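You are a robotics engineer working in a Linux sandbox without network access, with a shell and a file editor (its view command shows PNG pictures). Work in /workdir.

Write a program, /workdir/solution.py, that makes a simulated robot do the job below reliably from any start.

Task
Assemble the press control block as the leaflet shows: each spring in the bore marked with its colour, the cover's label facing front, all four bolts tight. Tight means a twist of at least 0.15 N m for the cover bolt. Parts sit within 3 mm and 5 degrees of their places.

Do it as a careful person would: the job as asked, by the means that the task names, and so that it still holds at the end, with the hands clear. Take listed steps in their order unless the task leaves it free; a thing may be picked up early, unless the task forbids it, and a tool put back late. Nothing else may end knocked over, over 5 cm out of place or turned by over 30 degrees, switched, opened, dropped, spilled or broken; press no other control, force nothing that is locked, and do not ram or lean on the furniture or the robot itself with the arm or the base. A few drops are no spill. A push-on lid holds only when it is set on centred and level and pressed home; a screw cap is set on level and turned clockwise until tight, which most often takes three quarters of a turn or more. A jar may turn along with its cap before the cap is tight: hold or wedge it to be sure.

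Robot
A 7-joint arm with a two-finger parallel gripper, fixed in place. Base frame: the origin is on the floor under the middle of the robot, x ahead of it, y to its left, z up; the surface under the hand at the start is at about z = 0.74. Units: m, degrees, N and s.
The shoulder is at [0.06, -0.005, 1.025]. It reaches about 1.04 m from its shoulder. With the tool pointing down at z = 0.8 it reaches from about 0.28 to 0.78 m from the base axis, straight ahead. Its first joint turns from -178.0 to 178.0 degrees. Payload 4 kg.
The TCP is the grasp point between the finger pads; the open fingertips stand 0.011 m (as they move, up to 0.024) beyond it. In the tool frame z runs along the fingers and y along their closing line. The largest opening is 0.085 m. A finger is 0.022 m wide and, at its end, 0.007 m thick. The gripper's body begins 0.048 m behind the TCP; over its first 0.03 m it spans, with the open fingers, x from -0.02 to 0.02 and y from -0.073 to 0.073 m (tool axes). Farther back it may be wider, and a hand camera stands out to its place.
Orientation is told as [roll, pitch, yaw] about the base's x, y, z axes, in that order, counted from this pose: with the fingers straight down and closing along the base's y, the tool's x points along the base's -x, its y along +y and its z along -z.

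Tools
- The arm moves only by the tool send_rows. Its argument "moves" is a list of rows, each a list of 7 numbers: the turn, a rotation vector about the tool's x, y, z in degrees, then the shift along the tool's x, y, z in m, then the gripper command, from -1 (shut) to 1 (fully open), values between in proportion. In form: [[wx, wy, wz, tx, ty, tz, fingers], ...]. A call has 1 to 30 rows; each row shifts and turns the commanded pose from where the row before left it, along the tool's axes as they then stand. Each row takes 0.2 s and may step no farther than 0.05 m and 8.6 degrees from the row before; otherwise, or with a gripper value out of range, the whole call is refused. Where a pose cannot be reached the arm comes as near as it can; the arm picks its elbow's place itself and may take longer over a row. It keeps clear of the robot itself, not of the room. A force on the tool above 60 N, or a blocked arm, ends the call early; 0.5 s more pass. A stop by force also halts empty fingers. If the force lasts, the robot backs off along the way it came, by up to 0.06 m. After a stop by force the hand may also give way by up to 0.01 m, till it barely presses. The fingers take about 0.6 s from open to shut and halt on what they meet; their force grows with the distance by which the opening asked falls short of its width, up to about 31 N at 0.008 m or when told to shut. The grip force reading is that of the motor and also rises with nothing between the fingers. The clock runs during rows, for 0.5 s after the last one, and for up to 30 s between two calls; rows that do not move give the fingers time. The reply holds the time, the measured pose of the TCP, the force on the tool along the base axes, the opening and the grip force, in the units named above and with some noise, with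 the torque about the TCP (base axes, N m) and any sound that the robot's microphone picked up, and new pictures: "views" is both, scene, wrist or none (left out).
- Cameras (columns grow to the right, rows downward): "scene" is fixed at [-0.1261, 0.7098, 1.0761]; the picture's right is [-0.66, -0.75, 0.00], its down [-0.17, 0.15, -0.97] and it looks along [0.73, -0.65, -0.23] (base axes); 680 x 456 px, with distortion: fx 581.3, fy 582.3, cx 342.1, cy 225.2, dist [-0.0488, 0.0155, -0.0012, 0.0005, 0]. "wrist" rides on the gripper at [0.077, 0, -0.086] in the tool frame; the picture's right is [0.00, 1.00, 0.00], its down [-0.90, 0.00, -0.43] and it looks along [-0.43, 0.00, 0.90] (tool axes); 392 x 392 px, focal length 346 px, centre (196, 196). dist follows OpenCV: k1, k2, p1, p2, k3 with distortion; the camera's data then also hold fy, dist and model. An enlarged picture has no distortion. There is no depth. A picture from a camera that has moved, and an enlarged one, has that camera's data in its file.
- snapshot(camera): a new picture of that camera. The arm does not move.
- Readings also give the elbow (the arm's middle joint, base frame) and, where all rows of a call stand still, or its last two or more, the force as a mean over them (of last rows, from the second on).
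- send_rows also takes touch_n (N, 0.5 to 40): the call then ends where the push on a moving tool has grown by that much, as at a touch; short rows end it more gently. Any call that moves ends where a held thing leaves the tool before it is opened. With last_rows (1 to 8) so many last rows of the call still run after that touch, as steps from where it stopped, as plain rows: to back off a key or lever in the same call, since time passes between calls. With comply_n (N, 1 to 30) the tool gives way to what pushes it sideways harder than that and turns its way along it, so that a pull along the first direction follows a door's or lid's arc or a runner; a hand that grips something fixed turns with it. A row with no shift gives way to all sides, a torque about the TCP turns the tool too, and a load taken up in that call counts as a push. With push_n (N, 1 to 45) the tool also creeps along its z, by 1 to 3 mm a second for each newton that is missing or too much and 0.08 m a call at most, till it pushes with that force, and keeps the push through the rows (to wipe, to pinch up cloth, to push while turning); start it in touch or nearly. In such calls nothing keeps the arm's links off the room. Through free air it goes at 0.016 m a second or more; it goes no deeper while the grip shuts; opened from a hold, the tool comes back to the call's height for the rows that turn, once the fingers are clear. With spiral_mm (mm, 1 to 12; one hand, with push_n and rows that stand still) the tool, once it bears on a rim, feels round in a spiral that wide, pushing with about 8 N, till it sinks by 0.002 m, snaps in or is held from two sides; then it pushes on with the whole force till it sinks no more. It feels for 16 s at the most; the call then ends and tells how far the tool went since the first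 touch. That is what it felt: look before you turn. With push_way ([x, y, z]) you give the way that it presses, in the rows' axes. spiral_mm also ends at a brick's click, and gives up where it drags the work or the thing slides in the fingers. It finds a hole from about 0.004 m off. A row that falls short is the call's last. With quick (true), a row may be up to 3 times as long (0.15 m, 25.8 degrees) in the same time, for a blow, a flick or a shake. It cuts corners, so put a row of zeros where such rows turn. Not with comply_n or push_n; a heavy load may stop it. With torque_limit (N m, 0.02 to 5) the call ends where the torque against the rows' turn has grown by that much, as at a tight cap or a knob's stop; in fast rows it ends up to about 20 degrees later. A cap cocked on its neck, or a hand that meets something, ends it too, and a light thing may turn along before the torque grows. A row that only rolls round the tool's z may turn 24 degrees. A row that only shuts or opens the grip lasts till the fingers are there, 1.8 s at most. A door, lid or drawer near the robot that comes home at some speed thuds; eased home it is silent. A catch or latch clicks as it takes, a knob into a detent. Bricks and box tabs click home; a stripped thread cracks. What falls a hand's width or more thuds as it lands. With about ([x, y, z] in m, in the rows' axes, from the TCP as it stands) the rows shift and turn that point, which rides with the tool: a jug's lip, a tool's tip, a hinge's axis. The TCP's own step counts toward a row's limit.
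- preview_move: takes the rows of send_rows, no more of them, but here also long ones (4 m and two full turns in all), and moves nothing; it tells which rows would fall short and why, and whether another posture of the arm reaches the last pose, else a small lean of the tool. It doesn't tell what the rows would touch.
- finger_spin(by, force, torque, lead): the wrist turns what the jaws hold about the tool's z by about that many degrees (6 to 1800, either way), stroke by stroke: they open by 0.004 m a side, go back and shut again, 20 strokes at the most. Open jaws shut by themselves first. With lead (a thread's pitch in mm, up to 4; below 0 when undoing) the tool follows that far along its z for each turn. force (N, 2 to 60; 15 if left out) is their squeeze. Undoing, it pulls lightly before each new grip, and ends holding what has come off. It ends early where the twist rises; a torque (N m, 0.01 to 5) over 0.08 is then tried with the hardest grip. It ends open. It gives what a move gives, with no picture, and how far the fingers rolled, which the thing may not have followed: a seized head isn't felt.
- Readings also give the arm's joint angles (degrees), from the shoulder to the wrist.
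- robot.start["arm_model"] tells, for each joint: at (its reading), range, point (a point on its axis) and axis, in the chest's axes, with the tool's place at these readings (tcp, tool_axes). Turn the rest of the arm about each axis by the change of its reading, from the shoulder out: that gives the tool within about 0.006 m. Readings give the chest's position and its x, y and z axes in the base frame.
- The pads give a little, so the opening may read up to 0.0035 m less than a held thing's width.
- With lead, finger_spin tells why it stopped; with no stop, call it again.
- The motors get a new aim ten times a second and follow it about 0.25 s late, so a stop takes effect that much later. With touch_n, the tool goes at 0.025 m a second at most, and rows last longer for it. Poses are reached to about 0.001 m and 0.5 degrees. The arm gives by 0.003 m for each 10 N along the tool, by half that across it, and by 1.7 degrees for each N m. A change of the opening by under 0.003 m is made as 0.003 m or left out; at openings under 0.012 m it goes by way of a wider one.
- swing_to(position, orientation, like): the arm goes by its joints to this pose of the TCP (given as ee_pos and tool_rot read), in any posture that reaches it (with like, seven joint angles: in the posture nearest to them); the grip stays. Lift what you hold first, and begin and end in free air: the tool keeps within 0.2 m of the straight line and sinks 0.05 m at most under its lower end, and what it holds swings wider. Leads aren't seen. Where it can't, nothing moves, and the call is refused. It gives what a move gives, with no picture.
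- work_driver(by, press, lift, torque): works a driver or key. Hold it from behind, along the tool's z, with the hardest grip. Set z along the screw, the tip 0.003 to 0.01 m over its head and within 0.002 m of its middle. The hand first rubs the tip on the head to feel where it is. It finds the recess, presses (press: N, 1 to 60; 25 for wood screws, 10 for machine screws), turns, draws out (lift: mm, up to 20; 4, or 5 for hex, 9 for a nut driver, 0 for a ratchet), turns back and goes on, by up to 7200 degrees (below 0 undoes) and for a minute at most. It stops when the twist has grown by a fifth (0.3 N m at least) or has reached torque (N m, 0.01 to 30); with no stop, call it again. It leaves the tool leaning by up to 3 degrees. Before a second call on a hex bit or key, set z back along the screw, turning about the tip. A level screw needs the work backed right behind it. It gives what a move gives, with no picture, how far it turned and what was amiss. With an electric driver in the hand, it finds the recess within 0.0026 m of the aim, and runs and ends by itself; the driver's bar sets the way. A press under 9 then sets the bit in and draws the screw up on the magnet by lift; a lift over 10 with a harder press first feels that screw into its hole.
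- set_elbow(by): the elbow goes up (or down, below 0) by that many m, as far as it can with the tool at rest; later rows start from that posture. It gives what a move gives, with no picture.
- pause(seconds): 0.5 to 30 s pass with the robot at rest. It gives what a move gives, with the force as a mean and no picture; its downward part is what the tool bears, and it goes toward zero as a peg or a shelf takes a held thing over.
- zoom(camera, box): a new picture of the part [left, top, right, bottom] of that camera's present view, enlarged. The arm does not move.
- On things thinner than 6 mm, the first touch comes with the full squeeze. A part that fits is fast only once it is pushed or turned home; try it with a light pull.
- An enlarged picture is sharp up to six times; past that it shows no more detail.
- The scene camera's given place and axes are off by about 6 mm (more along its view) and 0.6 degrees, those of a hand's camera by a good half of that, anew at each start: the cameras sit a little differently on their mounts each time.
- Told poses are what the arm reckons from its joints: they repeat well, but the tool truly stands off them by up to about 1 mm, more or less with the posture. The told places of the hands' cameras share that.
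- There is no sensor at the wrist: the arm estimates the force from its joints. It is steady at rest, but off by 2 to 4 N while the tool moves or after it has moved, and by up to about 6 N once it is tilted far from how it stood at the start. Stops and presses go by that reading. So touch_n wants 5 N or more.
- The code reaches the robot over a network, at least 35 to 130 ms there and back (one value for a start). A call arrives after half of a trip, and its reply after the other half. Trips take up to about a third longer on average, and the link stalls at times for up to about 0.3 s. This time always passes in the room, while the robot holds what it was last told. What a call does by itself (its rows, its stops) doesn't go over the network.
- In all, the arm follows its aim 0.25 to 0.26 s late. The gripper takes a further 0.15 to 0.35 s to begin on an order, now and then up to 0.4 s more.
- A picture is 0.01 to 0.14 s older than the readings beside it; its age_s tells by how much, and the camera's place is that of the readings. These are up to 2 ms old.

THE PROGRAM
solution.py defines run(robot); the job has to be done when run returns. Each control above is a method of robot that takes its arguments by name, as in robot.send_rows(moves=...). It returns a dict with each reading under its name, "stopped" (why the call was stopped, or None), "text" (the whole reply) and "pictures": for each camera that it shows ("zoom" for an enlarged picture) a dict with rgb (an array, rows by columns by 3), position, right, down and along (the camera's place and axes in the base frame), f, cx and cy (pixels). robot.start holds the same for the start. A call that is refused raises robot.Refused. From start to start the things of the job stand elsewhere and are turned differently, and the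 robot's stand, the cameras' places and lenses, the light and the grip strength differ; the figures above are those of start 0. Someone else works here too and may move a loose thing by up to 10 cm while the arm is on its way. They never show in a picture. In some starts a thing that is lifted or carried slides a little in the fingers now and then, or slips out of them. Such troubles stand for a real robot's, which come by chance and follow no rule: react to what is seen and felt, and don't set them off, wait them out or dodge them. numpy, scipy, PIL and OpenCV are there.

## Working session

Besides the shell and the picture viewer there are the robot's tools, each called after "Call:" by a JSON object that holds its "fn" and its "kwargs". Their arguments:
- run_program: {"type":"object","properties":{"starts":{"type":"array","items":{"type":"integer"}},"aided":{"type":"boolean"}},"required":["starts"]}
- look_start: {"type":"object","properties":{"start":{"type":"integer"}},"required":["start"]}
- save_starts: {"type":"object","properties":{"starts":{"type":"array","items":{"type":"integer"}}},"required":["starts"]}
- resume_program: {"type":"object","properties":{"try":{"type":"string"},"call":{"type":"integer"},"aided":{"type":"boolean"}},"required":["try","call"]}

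Start 0 reads:
time: 0.0
ee_pos: [0.4335, -0.1529, 1.0545]
tool_rot: [0.0, 0.0, 0.0]
ft_force: [0.0, 0.0, 0.0]
wrist_torque: [0.0, 0.0, 0.0]
grip_width: 0.0852
gripper_force: 0.0
joint angles: [-1.2, 13.8, 27.4, 90.2, -6.4, 77.5, -150.6]
elbow: [0.163, -0.0078, 1.4331]
chest position: [-0.0, -0.0002, 1.0249]
chest axes: [[1.0, 0.0004, 0.0], [-0.0004, 1.0, 0.0], [0.0, 0.0, 1.0]]
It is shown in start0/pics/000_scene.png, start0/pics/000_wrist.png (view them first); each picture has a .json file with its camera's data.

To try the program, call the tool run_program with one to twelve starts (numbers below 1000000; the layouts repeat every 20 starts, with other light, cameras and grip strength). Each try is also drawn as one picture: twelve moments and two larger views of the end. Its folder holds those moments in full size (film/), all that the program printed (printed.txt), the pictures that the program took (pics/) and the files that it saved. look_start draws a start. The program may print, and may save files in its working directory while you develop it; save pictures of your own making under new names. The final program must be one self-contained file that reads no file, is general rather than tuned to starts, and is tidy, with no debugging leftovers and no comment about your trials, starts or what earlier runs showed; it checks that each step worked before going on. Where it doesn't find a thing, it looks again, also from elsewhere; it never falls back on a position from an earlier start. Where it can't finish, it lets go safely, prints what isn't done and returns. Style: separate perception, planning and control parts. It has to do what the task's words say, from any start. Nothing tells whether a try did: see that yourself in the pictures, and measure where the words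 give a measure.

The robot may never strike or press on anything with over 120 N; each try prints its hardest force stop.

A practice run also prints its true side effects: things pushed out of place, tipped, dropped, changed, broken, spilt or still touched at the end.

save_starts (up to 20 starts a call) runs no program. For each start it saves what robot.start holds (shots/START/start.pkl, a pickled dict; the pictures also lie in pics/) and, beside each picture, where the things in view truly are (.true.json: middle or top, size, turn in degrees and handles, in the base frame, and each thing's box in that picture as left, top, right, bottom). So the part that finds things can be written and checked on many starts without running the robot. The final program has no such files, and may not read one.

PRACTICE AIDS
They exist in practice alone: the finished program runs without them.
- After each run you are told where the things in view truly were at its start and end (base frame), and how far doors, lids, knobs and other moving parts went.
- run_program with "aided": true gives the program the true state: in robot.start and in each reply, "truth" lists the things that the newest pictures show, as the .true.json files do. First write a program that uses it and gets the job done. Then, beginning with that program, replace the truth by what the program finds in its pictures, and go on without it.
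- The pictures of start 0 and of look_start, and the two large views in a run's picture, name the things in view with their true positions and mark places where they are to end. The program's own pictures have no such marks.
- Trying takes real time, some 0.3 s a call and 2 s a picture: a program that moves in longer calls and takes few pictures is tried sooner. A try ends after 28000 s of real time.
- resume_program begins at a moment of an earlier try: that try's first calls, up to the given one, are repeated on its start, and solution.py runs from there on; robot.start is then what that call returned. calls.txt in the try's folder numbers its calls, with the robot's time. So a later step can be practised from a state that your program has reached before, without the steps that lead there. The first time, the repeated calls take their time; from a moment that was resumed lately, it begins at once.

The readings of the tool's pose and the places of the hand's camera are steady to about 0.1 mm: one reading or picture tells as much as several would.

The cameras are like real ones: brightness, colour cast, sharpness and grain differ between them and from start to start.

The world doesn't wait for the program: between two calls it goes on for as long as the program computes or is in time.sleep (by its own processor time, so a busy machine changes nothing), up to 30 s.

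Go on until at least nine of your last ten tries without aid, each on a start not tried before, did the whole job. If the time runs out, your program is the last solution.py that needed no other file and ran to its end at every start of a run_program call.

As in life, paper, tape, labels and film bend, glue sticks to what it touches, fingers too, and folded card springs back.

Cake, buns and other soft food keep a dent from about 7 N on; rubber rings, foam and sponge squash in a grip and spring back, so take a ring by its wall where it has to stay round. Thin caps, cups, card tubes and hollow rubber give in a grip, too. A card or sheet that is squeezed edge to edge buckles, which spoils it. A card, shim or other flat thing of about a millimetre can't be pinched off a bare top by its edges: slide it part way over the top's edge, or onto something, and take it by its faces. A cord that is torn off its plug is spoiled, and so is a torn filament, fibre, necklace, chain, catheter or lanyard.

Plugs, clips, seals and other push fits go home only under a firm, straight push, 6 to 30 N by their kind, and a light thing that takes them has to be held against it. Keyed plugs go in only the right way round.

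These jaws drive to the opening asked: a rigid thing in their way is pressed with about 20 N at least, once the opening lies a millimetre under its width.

```bash
cd /workdir; ls -laR . | head -50; cat start0/pics/*.json; nproc; free -g; python3 -c "import cv2, scipy, numpy; print(cv2.__version__, scipy.__version__, numpy.__version__)"; pip list 2>/dev/null
```

```text
.:
total 16
drwxr-xr-x  4 agent agent 4096 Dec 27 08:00 .
drwxr-xr-x 22 root  root  4096 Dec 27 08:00 ..
drwxr-xr-x  2 agent agent 4096 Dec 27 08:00 pics
drwxr-xr-x  3 agent agent 4096 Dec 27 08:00 start0

./pics:
total 8
drwxr-xr-x 2 agent agent 4096 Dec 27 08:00 .
drwxr-xr-x 4 agent agent 4096 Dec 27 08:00 ..

./start0:
total 12
drwxr-xr-x 3 agent agent 4096 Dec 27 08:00 .
drwxr-xr-x 4 agent agent 4096 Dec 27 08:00 ..
drwxr-xr-x 2 agent agent 4096 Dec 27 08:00 pics

./start0/pics:
total 644
drwxr-xr-x 2 agent agent   4096 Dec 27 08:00 .
drwxr-xr-x 3 agent agent   4096 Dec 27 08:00 ..
-rw-r--r-- 1 agent agent    278 Jan  1  1970 000_scene.json
-rw-r--r-- 1 agent agent 470315 Jan  1  1970 000_scene.png
-rw-r--r-- 1 agent agent    194 Jan  1  1970 000_wrist.json
-rw-r--r-- 1 agent agent 171154 Jan  1  1970 000_wrist.png
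{"position": [-0.1261, 0.7098, 1.0761], "right": [-0.6621, -0.7494, 0.0], "down": [-0.1692, 0.1495, -0.9742], "along": [0.7301, -0.645, -0.2257], "f": 581.3, "cx": 342.1, "cy": 225.2, "fy": 582.3, "dist": [-0.0488, 0.0155, -0.0012, 0.0005, 0], "model": "radial", "age_s": 0.095}{"position": [0.3573, -0.1534, 1.1407], "right": [-0.0007, 1.0, -0.0003], "down": [0.9031, 0.0006, 0.4293], "along": [0.4293, 0.0, -0.9031], "f": 345.5, "cx": 196.0, "cy": 196.0, "age_s": 0.035}2
               total        used        free      shared  buff/cache   available
Mem:               3           0           3           0           0           3
Swap:              0           0           0
4.12.0 1.16.1 2.3.5
```

View /workdir/start0/pics/000_scene.png

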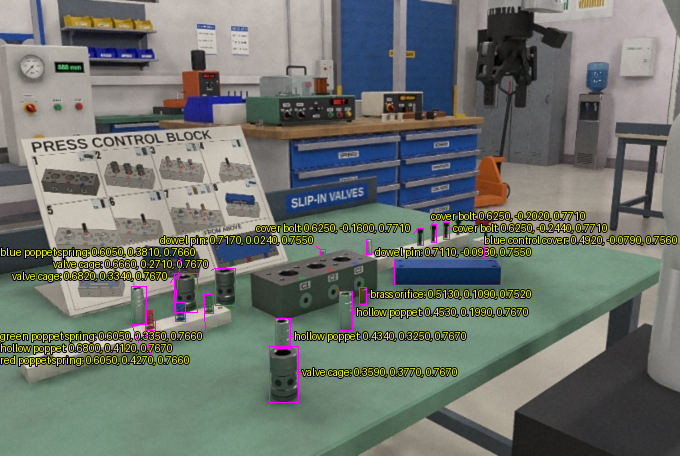

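View /workdir/start0/pics/000_wrist.png

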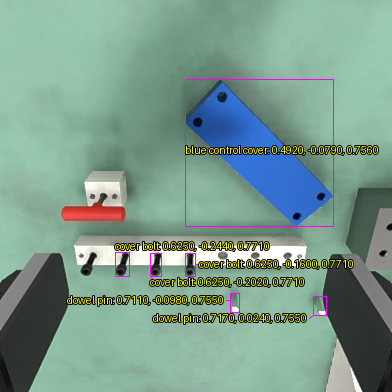

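Call:
{"fn": "save_starts", "kwargs": {"starts": [0,1,2,3,4,5,6,7,8,9,10,11,12,13,14,15,16,17,18,19]}}

```text
shots/0: start.pkl, pics/000_scene.true.json, pics/000_wrist.true.json
shots/1: start.pkl, pics/000_scene.true.json, pics/000_wrist.true.json
shots/2: start.pkl, pics/000_scene.true.json, pics/000_wrist.true.json
shots/3: start.pkl, pics/000_scene.true.json, pics/000_wrist.true.json
shots/4: start.pkl, pics/000_scene.true.json, pics/000_wrist.true.json
shots/5: start.pkl, pics/000_scene.true.json, pics/000_wrist.true.json
shots/6: start.pkl, pics/000_scene.true.json, pics/000_wrist.true.json
shots/7: start.pkl, pics/000_scene.true.json, pics/000_wrist.true.json
shots/8: start.pkl, pics/000_scene.true.json, pics/000_wrist.true.json
shots/9: start.pkl, pics/000_scene.true.json, pics/000_wrist.true.json
shots/10: start.pkl, pics/000_scene.true.json, pics/000_wrist.true.json
shots/11: start.pkl, pics/000_scene.true.json, pics/000_wrist.true.json
shots/12: start.pkl, pics/000_scene.true.json, pics/000_wrist.true.json
shots/13: start.pkl, pics/000_scene.true.json, pics/000_wrist.true.json
shots/14: start.pkl, pics/000_scene.true.json, pics/000_wrist.true.json
shots/15: start.pkl, pics/000_scene.true.json, pics/000_wrist.true.json
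shots/16: start.pkl, pics/000_scene.true.json, pics/000_wrist.true.json
shots/17: start.pkl, pics/000_scene.true.json, pics/000_wrist.true.json
shots/18: start.pkl, pics/000_scene.true.json, pics/000_wrist.true.json
shots/19: start.pkl, pics/000_scene.true.json, pics/000_wrist.true.json
```

Call:
{"fn": "look_start", "kwargs": {"start": 1}}

```text
time: 0.0
ee_pos: [0.4361, 0.1449, 1.0999]
tool_rot: [-0.3, -0.1, 0.3]
ft_force: [0.0, 0.0, 0.0]
wrist_torque: [0.0, 0.0, 0.0]
grip_width: 0.0852
gripper_force: 0.1
joint angles: [-22.5, 24.0, -67.0, 81.0, 22.3, 89.3, 137.3]
elbow: [0.2099, -0.0721, 1.412]
chest position: [-0.0001, -0.0, 1.0247]
chest axes: [[1.0, 0.0004, 0.0], [-0.0004, 1.0, 0.0], [0.0, 0.0, 1.0]]
pictures: runs/002_start1/pics/000_scene.png, runs/002_start1/pics/000_wrist.png
```

```bash
cd /workdir; ls -R shots/0; cat shots/0/pics/*.true.json; python3 -c "
import pickle
d=pickle.load(open('shots/0/start.pkl','rb'))
for k,v in d.items():
    if k=='pictures':
        for c,p in v.items(): print(c,{a:(b if a!='rgb' else b.shape) for a,b in p.items()})
    else: print(k,v)
"
```

```text
shots/0:
pics
start.pkl

shots/0/pics:
000_scene.json
000_scene.png
000_scene.true.json
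000_wrist.json
000_wrist.png
000_wrist.true.json
{"time_s": 0.0, "things": [{"name": "valve cage", "centre": [0.666, 0.271, 0.767], "size": [0.031, 0.031, 0.054], "yaw": -66.0, "tilt": 0, "foot_top_z": [0.74, 0.794], "box": [215, 268, 235, 305]}, {"name": "hollow poppet", "centre": [0.434, 0.325, 0.767], "size": [0.018, 0.018, 0.054], "yaw": -10.0, "tilt": 0, "foot_top_z": [0.74, 0.794], "box": [275, 318, 290, 348]}, {"name": "green poppet spring", "centre": [0.605, 0.335, 0.766], "size": [0.012, 0.012, 0.038], "yaw": -90.0, "tilt": 0, "foot_top_z": [0.747, 0.785], "box": [204, 294, 213, 313]}, {"name": "valve cage", "centre": [0.682, 0.334, 0.767], "size": [0.031, 0.031, 0.054], "yaw": 115.0, "tilt": 0, "foot_top_z": [0.74, 0.794], "box": [174, 273, 197, 312]}, {"name": "hollow poppet", "centre": [0.68, 0.412, 0.767], "size": [0.018, 0.018, 0.054], "yaw": -100.0, "tilt": 0, "foot_top_z": [0.74, 0.794], "box": [131, 286, 146, 324]}, {"name": "red poppet spring", "centre": [0.605, 0.427, 0.766], "size": [0.012, 0.012, 0.038], "yaw": -90.0, "tilt": 0, "foot_top_z": [0.747, 0.785], "box": [145, 309, 155, 330]}, {"name": "valve cage", "centre": [0.359, 0.377, 0.767], "size": [0.031, 0.031, 0.054], "yaw": 57.0, "tilt": 0, "foot_top_z": [0.74, 0.794], "box": [269, 346, 298, 402]}, {"name": "hollow poppet", "centre": [0.453, 0.199, 0.767], "size": [0.018, 0.018, 0.054], "yaw": -92.0, "tilt": 0, "foot_top_z": [0.74, 0.794], "box": [339, 291, 352, 330]}, {"name": "blue poppet spring", "centre": [0.605, 0.381, 0.766], "size": [0.012, 0.012, 0.038], "yaw": -90.0, "tilt": 0, "foot_top_z": [0.747, 0.785], "box": [175, 302, 185, 321]}, {"name": "dowel pin", "centre": [0.717, 0.024, 0.755], "size": [0.01, 0.01, 0.03], "yaw": -172.0, "tilt": 0, "foot_top_z": [0.74, 0.77], "box": [320, 249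, 325, 255]}, {"name": "dowel pin", "centre": [0.711, -0.098, 0.755], "size": [0.01, 0.01, 0.03], "yaw": -154.0, "tilt": 0, "foot_top_z": [0.74, 0.77], "box": [366, 239, 371, 254]}, {"name": "brass orifice", "centre": [0.513, 0.109, 0.752], "size": [0.012, 0.012, 0.024], "yaw": 154.0, "tilt": 0, "foot_top_z": [0.74, 0.764], "box": [359, 287, 366, 304]}, {"name": "blue control cover", "centre": [0.492, -0.079, 0.756], "size": [0.184, 0.056, 0.032], "yaw": 47.0, "tilt": 0, "foot_top_z": [0.74, 0.772], "box": [394, 259, 501, 285]}, {"name": "cover bolt", "centre": [0.625, -0.16, 0.771], "size": [0.013, 0.013, 0.053], "yaw": -90.0, "tilt": 0, "foot_top_z": [0.745, 0.798], "box": [417, 228, 423, 245]}, {"name": "cover bolt", "centre": [0.625, -0.202, 0.771], "size": [0.013, 0.013, 0.053], "yaw": -90.0, "tilt": 0, "foot_top_z": [0.745, 0.798], "box": [431, 224, 436, 242]}, {"name": "cover bolt", "centre": [0.625, -0.244, 0.771], "size": [0.013, 0.013, 0.053], "yaw": -90.0, "tilt": 0, "foot_top_z": [0.745, 0.798], "box": [443, 222, 449, 239]}]}{"time_s": 0.0, "things": [{"name": "valve cage", "centre": [0.666, 0.271, 0.767], "size": [0.031, 0.031, 0.054], "yaw": -66.0, "tilt": 0, "foot_top_z": [0.74, 0.794]}, {"name": "hollow poppet", "centre": [0.434, 0.325, 0.767], "size": [0.018, 0.018, 0.054], "yaw": -10.0, "tilt": 0, "foot_top_z": [0.74, 0.794]}, {"name": "green poppet spring", "centre": [0.605, 0.335, 0.766], "size": [0.012, 0.012, 0.038], "yaw": -90.0, "tilt": 0, "foot_top_z": [0.747, 0.785]}, {"name": "valve cage", "centre": [0.682, 0.334, 0.767], "size": [0.031, 0.031, 0.054], "yaw": 115.0, "tilt": 0, "foot_top_z": [0.74, 0.794]}, {"name": "hollow poppet", "centre": [0.68, 0.412, 0.767], "size": [0.018, 0.018, 0.054], "yaw": -100.0, "tilt": 0, "foot_top_z": [0.74, 0.794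]}, {"name": "red poppet spring", "centre": [0.605, 0.427, 0.766], "size": [0.012, 0.012, 0.038], "yaw": -90.0, "tilt": 0, "foot_top_z": [0.747, 0.785]}, {"name": "valve cage", "centre": [0.359, 0.377, 0.767], "size": [0.031, 0.031, 0.054], "yaw": 57.0, "tilt": 0, "foot_top_z": [0.74, 0.794]}, {"name": "hollow poppet", "centre": [0.453, 0.199, 0.767], "size": [0.018, 0.018, 0.054], "yaw": -92.0, "tilt": 0, "foot_top_z": [0.74, 0.794]}, {"name": "blue poppet spring", "centre": [0.605, 0.381, 0.766], "size": [0.012, 0.012, 0.038], "yaw": -90.0, "tilt": 0, "foot_top_z": [0.747, 0.785]}, {"name": "dowel pin", "centre": [0.717, 0.024, 0.755], "size": [0.01, 0.01, 0.03], "yaw": -172.0, "tilt": 0, "foot_top_z": [0.74, 0.77], "box": [313, 296, 326, 315]}, {"name": "dowel pin", "centre": [0.711, -0.098, 0.755], "size": [0.01, 0.01, 0.03], "yaw": -154.0, "tilt": 0, "foot_top_z": [0.74, 0.77], "box": [230, 293, 239, 312]}, {"name": "brass orifice", "centre": [0.513, 0.109, 0.752], "size": [0.012, 0.012, 0.024], "yaw": 154.0, "tilt": 0, "foot_top_z": [0.74, 0.764]}, {"name": "blue control cover", "centre": [0.492, -0.079, 0.756], "size": [0.184, 0.056, 0.032], "yaw": 47.0, "tilt": 0, "foot_top_z": [0.74, 0.772], "box": [185, 79, 333, 226]}, {"name": "cover bolt", "centre": [0.625, -0.16, 0.771], "size": [0.013, 0.013, 0.053], "yaw": -90.0, "tilt": 0, "foot_top_z": [0.745, 0.798], "box": [185, 253, 195, 276]}, {"name": "cover bolt", "centre": [0.625, -0.202, 0.771], "size": [0.013, 0.013, 0.053], "yaw": -90.0, "tilt": 0, "foot_top_z": [0.745, 0.798], "box": [150, 253, 161, 276]}, {"name": "cover bolt", "centre": [0.625, -0.244, 0.771], "size": [0.013, 0.013, 0.053], "yaw": -90.0, "tilt": 0, "foot_top_z": [0.745, 0.798], "box": [115, 252, 129, 276]}]}stopped None
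text time: 0.0
ee_pos: [0.4335, -0.1529, 1.0545]
tool_rot: [0.0, 0.0, 0.0]
ft_force: [0.0, 0.0, 0.0]
wrist_torque: [0.0, 0.0, 0.0]
grip_width: 0.0852
gripper_force: 0.0
joint angles: [-1.2, 13.8, 27.4, 90.2, -6.4, 77.5, -150.6]
elbow: [0.163, -0.0078, 1.4331]
chest position: [-0.0, -0.0002, 1.0249]
chest axes: [[1.0, 0.0004, 0.0], [-0.0004, 1.0, 0.0], [0.0, 0.0, 1.0]]
time 0.0
ee_pos [0.4335, -0.1529, 1.0545]
tool_rot [0.0, 0.0, 0.0]
ft_force [0.0, 0.0, 0.0]
wrist_torque [0.0, 0.0, 0.0]
grip_width 0.0852
gripper_force 0.0
joint angles [-1.2, 13.8, 27.4, 90.2, -6.4, 77.5, -150.6]
elbow [0.163, -0.0078, 1.4331]
chest position [-0.0, -0.0002, 1.0249]
chest axes [[1.0, 0.0004, 0.0], [-0.0004, 1.0, 0.0], [0.0, 0.0, 1.0]]
scene {'position': array([-0.1261,  0.7098,  1.0761]), 'right': array([-0.6621, -0.7494,  0.    ]), 'down': array([-0.1692,  0.1495, -0.9742]), 'along': array([ 0.7301, -0.645 , -0.2257]), 'f': 581.3, 'cx': 342.1, 'cy': 225.2, 'fy': 582.3, 'dist': array([-0.0488,  0.0155, -0.0012,  0.0005,  0.    ]), 'model': 'radial', 'age_s': 0.095, 'rgb': (456, 680, 3)}
wrist {'position': array([ 0.3573, -0.1534,  1.1407]), 'right': array([-7.e-04,  1.e+00, -3.e-04]), 'down': array([9.031e-01, 6.000e-04, 4.293e-01]), 'along': array([ 0.4293,  0.    , -0.9031]), 'f': 345.5, 'cx': 196.0, 'cy': 196.0, 'age_s': 0.035, 'rgb': (392, 392, 3)}
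arm_model {'at': [-1.24, 13.79, 27.4, 90.25, -6.41, 77.54, -150.62], 'range': [[-175.0, 175.0], [-126.0, 126.0], [-175.0, 175.0], [2.0, 145.0], [-175.0, 175.0], [-117.0, 117.0], [-175.0, 175.0]], 'point': [[0.06, 0.0, -0.1284], [0.0599, -0.0054, 0.0], [0.1099, -0.0128, 0.2043], [0.163, -0.0083, 0.4079], [0.3433, -0.1025, 0.3623], [0.4335, -0.1531, 0.3394], [0.4336, -0.1531, 0.1719]], 'axis': [[0.0, 0.0, 1.0], [0.0217, 0.9998, 0.0], [-0.2383, 0.0052, -0.9712], [0.4662, 0.8779, -0.1097], [-0.851, 0.4789, 0.2158], [0.4903, 0.8716, -0.0007], [0.0004, 0.0006, 1.0]], 'slides': [False, False, False, False, False, False, False], 'tcp': [0.4335, -0.1531, 0.0299], 'tool_axes': [[-1.0, -0.0004, 0.0004], [-0.0004, 1.0, -0.0006], [-0.0004, -0.0006, -1.0]]}
```

View /workdir/runs/002_start1/pics/000_scene.png

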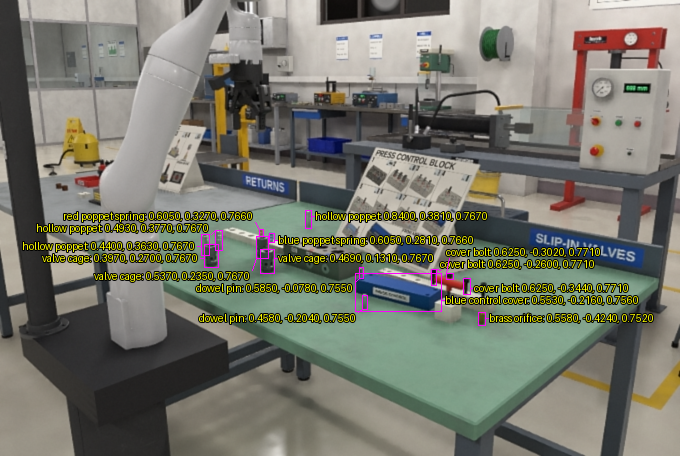

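View /workdir/runs/002_start1/pics/000_wrist.png

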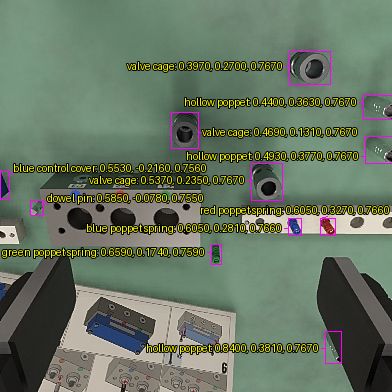

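```bash
cd /workdir; mkdir -p dev; cat > dev/sheet.py <<'E'
import pickle, json, numpy as np, cv2
for part in range(4):
    ims=[]
    for s in range(part*6,min(20,part*6+6)):
        d=pickle.load(open(f'shots/{s}/start.pkl','rb'))
        a=d['pictures']['scene']['rgb'].copy()
        cv2.putText(a,str(s),(5,25),0,1,(255,255,0),2)
        ims.append(a)
    while len(ims)<6: ims.append(ims[0]*0)
    im=np.vstack([np.hstack(ims[i:i+2]) for i in (0,2,4)])
    cv2.imwrite(f'dev/sheet{part}.png',im[...,::-1])
ims=[]
for s in range(20):
    d=pickle.load(open(f'shots/{s}/start.pkl','rb'))
    a=d['pictures']['wrist']['rgb'].copy()
    cv2.putText(a,str(s),(5,25),0,1,(255,255,0),2)
    ims.append(a)
    print(s,d['ee_pos'],d['tool_rot'],d['joint angles'],d['pictures']['scene']['position'],d['pictures']['wrist']['f'],d['chest position'])
cv2.imwrite('dev/sheetw.png',np.vstack([np.hstack(ims[i:i+5]) for i in (0,5,10,15)])[...,::-1])
for s in range(20):
    T=json.load(open(f'shots/{s}/pics/000_scene.true.json'))['things']
    print('--',s,len(T))
    print('; '.join(f"{t['name'].replace('poppet spring','spr').replace('valve ','').replace('hollow ','').replace('blue control ','')} {t['centre'][0]:.2f},{t['centre'][1]:.2f},{t['centre'][2]:.3f}"+(f" y{t['yaw']}" if 'control' in t['name'] else '')+(f" T{t['tilt']}" if t['tilt'] else '') for t in sorted(T,key=lambda t:t['name'])))
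E
python3 dev/sheet.py
```

```text
0 [0.4335, -0.1529, 1.0545] [0.0, 0.0, 0.0] [-1.2, 13.8, 27.4, 90.2, -6.4, 77.5, -150.6] [-0.1261  0.7098  1.0761] 345.5 [-0.0, -0.0002, 1.0249]
1 [0.4361, 0.1449, 1.0999] [-0.3, -0.1, 0.3] [-22.5, 24.0, -67.0, 81.0, 22.3, 89.3, 137.3] [-0.397  -0.9677  1.2131] 345.5 [-0.0001, -0.0, 1.0247]
2 [0.543, -0.0274, 1.0004] [0.0, -0.1, 0.0] [23.7, 29.6, 44.0, 82.7, -20.8, 75.9, -158.4] [0.2071 0.8832 1.0878] 345.5 [0.0001, 0.0001, 1.0248]
3 [0.3019, 0.3467, 0.9971] [-0.1, 0.1, 0.1] [51.8, 18.5, -4.2, 93.6, 1.4, 68.2, 123.8] [-0.2295 -0.5778  1.066 ] 345.5 [-0.0, -0.0, 1.0247]
4 [0.4236, -0.1907, 1.0874] [-0.1, 0.0, 0.1] [0.0, 14.7, 37.1, 84.2, -8.8, 84.0, -142.8] [0.1906 1.2156 1.1685] 345.5 [0.0, -0.0001, 1.0248]
5 [0.4498, 0.0955, 1.0405] [0.0, 0.0, 0.1] [-29.9, 25.1, -64.1, 90.5, 22.9, 78.8, 143.4] [ 0.1204 -1.1608  1.1479] 345.5 [-0.0, -0.0002, 1.0248]
6 [0.4284, -0.1671, 1.0561] [0.0, -0.1, 0.0] [13.7, 16.8, 51.6, 90.6, -13.4, 79.0, -140.8] [ 0.4645 -0.8572  1.183 ] 345.5 [-0.0002, 0.0, 1.0249]
7 [0.4693, 0.2044, 1.032] [0.0, 0.0, 0.0] [0.5, 26.3, -40.5, 81.7, 17.1, 78.2, 138.5] [0.1083 0.7548 1.286 ] 345.5 [-0.0002, 0.0001, 1.0248]
8 [0.2921, 0.3554, 1.0824] [0.0, 0.0, 0.1] [58.0, 15.4, 1.8, 81.6, -0.5, 82.9, 123.9] [-0.0309 -0.695   1.1106] 345.5 [0.0001, 0.0003, 1.0248]
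9 [0.5323, -0.1097, 1.0133] [-0.1, 0.0, 0.0] [13.1, 29.1, 43.0, 80.6, -19.7, 78.0, -149.6] [-0.166  -0.5555  1.3208] 345.5 [-0.0001, -0.0, 1.0247]
10 [0.4287, -0.1654, 1.0938] [0.0, 0.0, 0.0] [-0.8, 13.1, 30.7, 84.2, -6.7, 84.5, -148.5] [-0.1621  0.7664  1.0691] 345.5 [-0.0002, -0.0002, 1.0247]
11 [0.3937, 0.2009, 1.098] [0.1, -0.1, 0.1] [1.7, 13.7, -37.8, 84.3, 8.3, 84.8, 140.6] [0.0918 0.8809 1.2289] 345.5 [-0.0001, -0.0, 1.0247]
12 [0.4143, -0.1994, 1.0891] [0.0, 0.0, 0.1] [-0.7, 14.2, 38.3, 84.7, -8.8, 84.1, -141.0] [0.4968 0.9094 1.2861] 345.5 [0.0, 0.0001, 1.0248]
13 [0.3852, -0.3013, 1.0813] [0.1, 0.1, -0.1] [-28.1, 18.4, 21.5, 78.6, -6.7, 84.3, -130.7] [-0.0924 -0.7532  1.153 ] 345.5 [0.0001, -0.0001, 1.0247]
14 [0.3186, 0.3315, 1.0012] [0.0, 0.0, 0.0] [51.7, 17.7, -0.2, 93.7, 0.0, 68.6, 128.1] [ 0.3261 -0.7629  1.0753] 345.5 [-0.0001, 0.0, 1.025]
15 [0.4729, -0.0342, 1.0138] [0.0, 0.0, 0.2] [46.8, 38.0, 89.0, 95.0, -38.2, 85.4, -134.4] [0.5415 1.0067 1.1544] 345.5 [0.0, 0.0001, 1.0248]
16 [0.5032, -0.2063, 1.0428] [0.0, 0.0, 0.2] [-3.9, 27.1, 35.0, 75.6, -15.3, 81.9, -141.7] [ 0.5772 -0.7048  1.2901] 345.5 [-0.0001, -0.0001, 1.0247]
17 [0.3831, -0.29, 1.0795] [0.0, 0.0, 0.0] [-35.5, 16.8, 9.3, 80.4, -2.7, 83.1, -135.3] [0.3001 1.2328 1.4468] 345.5 [-0.0001, -0.0001, 1.0248]
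18 [0.3958, -0.2694, 1.0802] [0.0, 0.0, 0.1] [-27.1, 16.4, 16.5, 81.1, -4.7, 83.1, -136.4] [ 0.3561 -1.1548  1.4526] 345.5 [-0.0001, 0.0, 1.0248]
19 [0.4145, 0.2004, 1.059] [0.1, 0.0, 0.0] [2.8, 17.0, -35.7, 87.4, 9.9, 78.7, 140.8] [ 0.8756 -0.3183  1.2852] 345.5 [-0.0002, -0.0001, 1.0249]
-- 0 16
cover 0.49,-0.08,0.756 y47.0; blue spr 0.60,0.38,0.766; brass orifice 0.51,0.11,0.752; cover bolt 0.62,-0.16,0.771; cover bolt 0.62,-0.20,0.771; cover bolt 0.62,-0.24,0.771; dowel pin 0.72,0.02,0.755; dowel pin 0.71,-0.10,0.755; green spr 0.60,0.34,0.766; poppet 0.43,0.33,0.767; poppet 0.68,0.41,0.767; poppet 0.45,0.20,0.767; red spr 0.60,0.43,0.766; cage 0.67,0.27,0.767; cage 0.68,0.33,0.767; cage 0.36,0.38,0.767
-- 1 16
cover 0.55,-0.22,0.756 y-82.0; blue spr 0.60,0.28,0.766; brass orifice 0.56,-0.42,0.752; cover bolt 0.62,-0.26,0.771; cover bolt 0.62,-0.30,0.771; cover bolt 0.62,-0.34,0.771; dowel pin 0.46,-0.20,0.755; dowel pin 0.58,-0.08,0.755; green spr 0.66,0.17,0.759; poppet 0.44,0.36,0.767; poppet 0.49,0.38,0.767; poppet 0.84,0.38,0.767; red spr 0.60,0.33,0.766; cage 0.40,0.27,0.767; cage 0.47,0.13,0.767; cage 0.54,0.23,0.767
-- 2 16
cover 0.46,-0.32,0.756 y-125.0; blue spr 0.60,0.18,0.766; brass orifice 0.47,-0.14,0.752; cover bolt 0.62,-0.36,0.771; cover bolt 0.62,-0.40,0.771; cover bolt 0.62,-0.44,0.771; dowel pin 0.69,-0.34,0.755; dowel pin 0.71,-0.42,0.755; green spr 0.50,0.05,0.759; poppet 0.61,0.47,0.767; poppet 0.50,0.21,0.767; poppet 0.49,-0.06,0.767; red spr 0.60,0.23,0.766; cage 0.66,0.38,0.767; cage 0.69,0.16,0.767; cage 0.45,0.12,0.767
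-- 3 16
cover 0.44,-0.07,0.756 y-81.0; blue spr 0.60,0.28,0.766; brass orifice 0.68,-0.07,0.752; cover bolt 0.62,-0.26,0.771; cover bolt 0.62,-0.30,0.771; cover bolt 0.62,-0.34,0.771; dowel pin 0.50,0.04,0.755; dowel pin 0.65,-0.07,0.755; green spr 0.60,0.23,0.766; poppet 0.73,0.23,0.767; poppet 0.79,0.23,0.767; poppet 0.49,0.23,0.767; red spr 0.60,0.33,0.766; cage 0.40,0.19,0.767; cage 0.77,0.32,0.767; cage 0.69,0.15,0.767
-- 4 16
cover 0.60,-0.12,0.756 y-103.0; blue spr 0.66,0.33,0.766; cover bolt 0.68,-0.21,0.771; cover bolt 0.68,-0.25,0.771; cover bolt 0.68,-0.29,0.771; cover bolt 0.68,-0.34,0.771; dowel pin 0.48,-0.13,0.755; dowel pin 0.77,-0.20,0.755; green spr 0.66,0.28,0.766; poppet 0.72,0.22,0.767; poppet 0.43,0.21,0.767; poppet 0.75,0.11,0.767; red spr 0.66,0.38,0.766; cage 0.58,0.40,0.767; cage 0.76,0.17,0.767; cage 0.81,0.39,0.767
-- 5 16
cover 0.44,-0.05,0.756 y-123.0; blue spr 0.60,0.33,0.766; brass orifice 0.64,-0.38,0.752; cover bolt 0.62,-0.21,0.771; cover bolt 0.62,-0.25,0.771; cover bolt 0.62,-0.29,0.771; dowel pin 0.65,0.00,0.755; dowel pin 0.61,-0.05,0.755; green spr 0.54,0.25,0.759; poppet 0.54,0.59,0.767; poppet 0.44,0.13,0.767; poppet 0.77,0.46,0.767; red spr 0.60,0.38,0.766; cage 0.69,0.41,0.767; cage 0.51,0.52,0.767; cage 0.67,0.28,0.767
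-- 6 16
cover 0.52,-0.16,0.756 y95.0; blue spr 0.60,0.28,0.766; brass orifice 0.68,-0.04,0.752; cover bolt 0.62,-0.26,0.771; cover bolt 0.62,-0.30,0.771; cover bolt 0.62,-0.34,0.771; dowel pin 0.72,-0.32,0.755; dowel pin 0.67,0.15,0.755; green spr 0.67,0.18,0.759; poppet 0.50,0.45,0.767; poppet 0.56,0.26,0.767; poppet 0.65,0.52,0.767; red spr 0.60,0.33,0.766; cage 0.41,0.23,0.767; cage 0.38,0.42,0.767; cage 0.68,0.29,0.767
-- 7 16
cover 0.56,-0.13,0.756 y-93.0; blue spr 0.60,0.33,0.766; brass orifice 0.65,-0.08,0.752; cover bolt 0.62,-0.21,0.771; cover bolt 0.62,-0.25,0.771; cover bolt 0.62,-0.29,0.771; dowel pin 0.48,-0.08,0.755; dowel pin 0.45,-0.01,0.755; green spr 0.60,0.28,0.766; poppet 0.45,0.23,0.767; poppet 0.69,0.21,0.767; poppet 0.67,0.12,0.767; red spr 0.60,0.38,0.766; cage 0.45,0.15,0.767; cage 0.69,0.27,0.767; cage 0.45,0.30,0.767
-- 8 16
cover 0.56,-0.11,0.756 y-83.0; blue spr 0.60,0.38,0.766; brass orifice 0.49,-0.08,0.752; cover bolt 0.62,-0.16,0.771; cover bolt 0.62,-0.20,0.771; cover bolt 0.62,-0.24,0.771; dowel pin 0.60,0.01,0.755; dowel pin 0.47,-0.03,0.755; green spr 0.60,0.34,0.766; poppet 0.46,0.42,0.767; poppet 0.74,0.45,0.767; poppet 0.38,0.42,0.767; red spr 0.60,0.43,0.766; cage 0.39,0.28,0.767; cage 0.74,0.38,0.767; cage 0.48,0.24,0.767
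-- 9 16
cover 0.47,-0.13,0.756 y-123.0; blue spr 0.66,0.23,0.766; brass orifice 0.76,0.02,0.752; cover bolt 0.68,-0.31,0.771; cover bolt 0.68,-0.35,0.771; cover bolt 0.68,-0.39,0.771; dowel pin 0.73,-0.05,0.755; dowel pin 0.77,-0.46,0.755; green spr 0.66,0.15,0.759; poppet 0.86,0.32,0.767; poppet 0.62,0.18,0.767; poppet 0.39,0.14,0.767; red spr 0.66,0.28,0.766; cage 0.51,0.37,0.767; cage 0.51,0.00,0.767; cage 0.76,0.13,0.767
-- 10 16
cover 0.51,-0.21,0.756 y61.0; blue spr 0.60,0.28,0.766; brass orifice 0.49,0.01,0.752; cover bolt 0.62,-0.26,0.771; cover bolt 0.62,-0.30,0.771; cover bolt 0.62,-0.34,0.771; dowel pin 0.47,-0.08,0.755; dowel pin 0.71,-0.16,0.755; green spr 0.68,0.18,0.759; poppet 0.57,0.54,0.767; poppet 0.48,0.08,0.767; poppet 0.39,0.32,0.767; red spr 0.60,0.33,0.766; cage 0.50,0.19,0.767; cage 0.44,0.36,0.767; cage 0.70,0.32,0.767
-- 11 16
cover 0.53,-0.13,0.756 y-109.0; blue spr 0.60,0.33,0.766; brass orifice 0.71,0.03,0.752; cover bolt 0.62,-0.21,0.771; cover bolt 0.62,-0.25,0.771; cover bolt 0.62,-0.29,0.771; dowel pin 0.66,-0.17,0.755; dowel pin 0.69,-0.07,0.755; green spr 0.60,0.28,0.766; poppet 0.65,0.55,0.767; poppet 0.38,0.09,0.767; poppet 0.45,0.41,0.767; red spr 0.60,0.38,0.766; cage 0.70,0.08,0.767; cage 0.50,0.13,0.767; cage 0.34,0.21,0.767
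-- 12 16
cover 0.48,-0.17,0.756 y-62.0; blue spr 0.60,0.28,0.766; brass orifice 0.71,-0.06,0.752; cover bolt 0.62,-0.26,0.771; cover bolt 0.62,-0.30,0.771; cover bolt 0.62,-0.34,0.771; dowel pin 0.50,0.04,0.755; dowel pin 0.59,-0.35,0.755; green spr 0.60,0.23,0.766; poppet 0.54,0.25,0.767; poppet 0.54,0.18,0.767; poppet 0.49,0.20,0.767; red spr 0.60,0.33,0.766; cage 0.74,0.39,0.767; cage 0.68,0.08,0.767; cage 0.74,0.45,0.767
-- 13 16
cover 0.44,-0.31,0.756 y-153.0; blue spr 0.60,0.18,0.766; brass orifice 0.67,-0.32,0.752; cover bolt 0.62,-0.36,0.771; cover bolt 0.62,-0.40,0.771; cover bolt 0.62,-0.44,0.771; dowel pin 0.50,-0.07,0.755; dowel pin 0.69,-0.10,0.755; green spr 0.60,0.14,0.766; poppet 0.66,0.17,0.767; poppet 0.67,0.11,0.767; poppet 0.35,0.20,0.767; red spr 0.60,0.23,0.766; cage 0.51,0.22,0.767; cage 0.67,-0.04,0.767; cage 0.68,0.47,0.767
-- 14 16
cover 0.56,-0.06,0.756 y-98.0; blue spr 0.60,0.38,0.766; brass orifice 0.44,0.09,0.752; cover bolt 0.62,-0.16,0.771; cover bolt 0.62,-0.20,0.771; cover bolt 0.62,-0.24,0.771; dowel pin 0.68,-0.06,0.755; dowel pin 0.49,0.08,0.755; green spr 0.60,0.34,0.766; poppet 0.74,0.56,0.767; poppet 0.67,0.43,0.767; poppet 0.40,0.41,0.767; red spr 0.60,0.43,0.766; cage 0.69,0.15,0.767; cage 0.55,0.54,0.767; cage 0.68,0.26,0.767
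-- 15 16
cover 0.42,-0.08,0.756 y-99.0; blue spr 0.60,0.38,0.766; brass orifice 0.67,-0.00,0.752; cover bolt 0.62,-0.16,0.771; cover bolt 0.62,-0.20,0.771; cover bolt 0.62,-0.24,0.771; dowel pin 0.72,-0.25,0.755; dowel pin 0.57,-0.37,0.755; green spr 0.55,0.34,0.759; poppet 0.34,0.26,0.767; poppet 0.42,0.35,0.767; poppet 0.69,0.18,0.767; red spr 0.60,0.43,0.766; cage 0.67,0.49,0.767; cage 0.46,0.06,0.767; cage 0.46,0.24,0.767
-- 16 16
cover 0.50,-0.10,0.756 y-55.0; blue spr 0.66,0.38,0.766; brass orifice 0.52,0.04,0.752; cover bolt 0.68,-0.16,0.771; cover bolt 0.68,-0.20,0.771; cover bolt 0.68,-0.24,0.771; dowel pin 0.72,0.19,0.755; dowel pin 0.71,-0.10,0.755; green spr 0.70,0.15,0.759; poppet 0.46,0.53,0.767; poppet 0.70,0.23,0.767; poppet 0.80,0.43,0.767; red spr 0.66,0.43,0.766; cage 0.48,0.47,0.767; cage 0.54,0.22,0.767; cage 0.45,0.25,0.767
-- 17 16
cover 0.55,-0.17,0.756 y-98.0; blue spr 0.60,0.28,0.766; brass orifice 0.48,-0.25,0.752; cover bolt 0.62,-0.26,0.771; cover bolt 0.62,-0.30,0.771; cover bolt 0.62,-0.34,0.771; dowel pin 0.70,-0.31,0.755; dowel pin 0.48,0.09,0.755; green spr 0.60,0.23,0.766; poppet 0.32,0.40,0.767; poppet 0.64,0.53,0.767; poppet 0.66,0.23,0.767; red spr 0.60,0.33,0.766; cage 0.68,0.04,0.767; cage 0.52,0.21,0.767; cage 0.49,0.00,0.767
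-- 18 16
cover 0.53,-0.25,0.756 y-88.0; blue spr 0.60,0.23,0.766; brass orifice 0.47,-0.17,0.752; cover bolt 0.62,-0.31,0.771; cover bolt 0.62,-0.35,0.771; cover bolt 0.62,-0.39,0.771; dowel pin 0.72,-0.14,0.755; dowel pin 0.53,-0.12,0.755; green spr 0.49,0.14,0.759; poppet 0.39,0.03,0.767; poppet 0.75,0.28,0.767; poppet 0.50,0.42,0.767; red spr 0.60,0.28,0.766; cage 0.75,0.42,0.767; cage 0.67,0.18,0.767; cage 0.71,0.34,0.767
-- 19 16
cover 0.42,0.26,0.756 y-16.0; blue spr 0.30,0.63,0.766; brass orifice 0.57,0.18,0.752; cover bolt 0.70,0.26,0.771; cover bolt 0.73,0.23,0.771; cover bolt 0.76,0.20,0.771; dowel pin 0.73,0.14,0.755; dowel pin 0.74,0.31,0.755; green spr 0.40,0.58,0.759; poppet 0.16,0.54,0.767; poppet 0.25,0.39,0.767; poppet 0.32,0.76,0.767; red spr 0.27,0.66,0.766; cage 0.27,0.51,0.767; cage 0.18,0.65,0.767; cage 0.15,0.45,0.767
```

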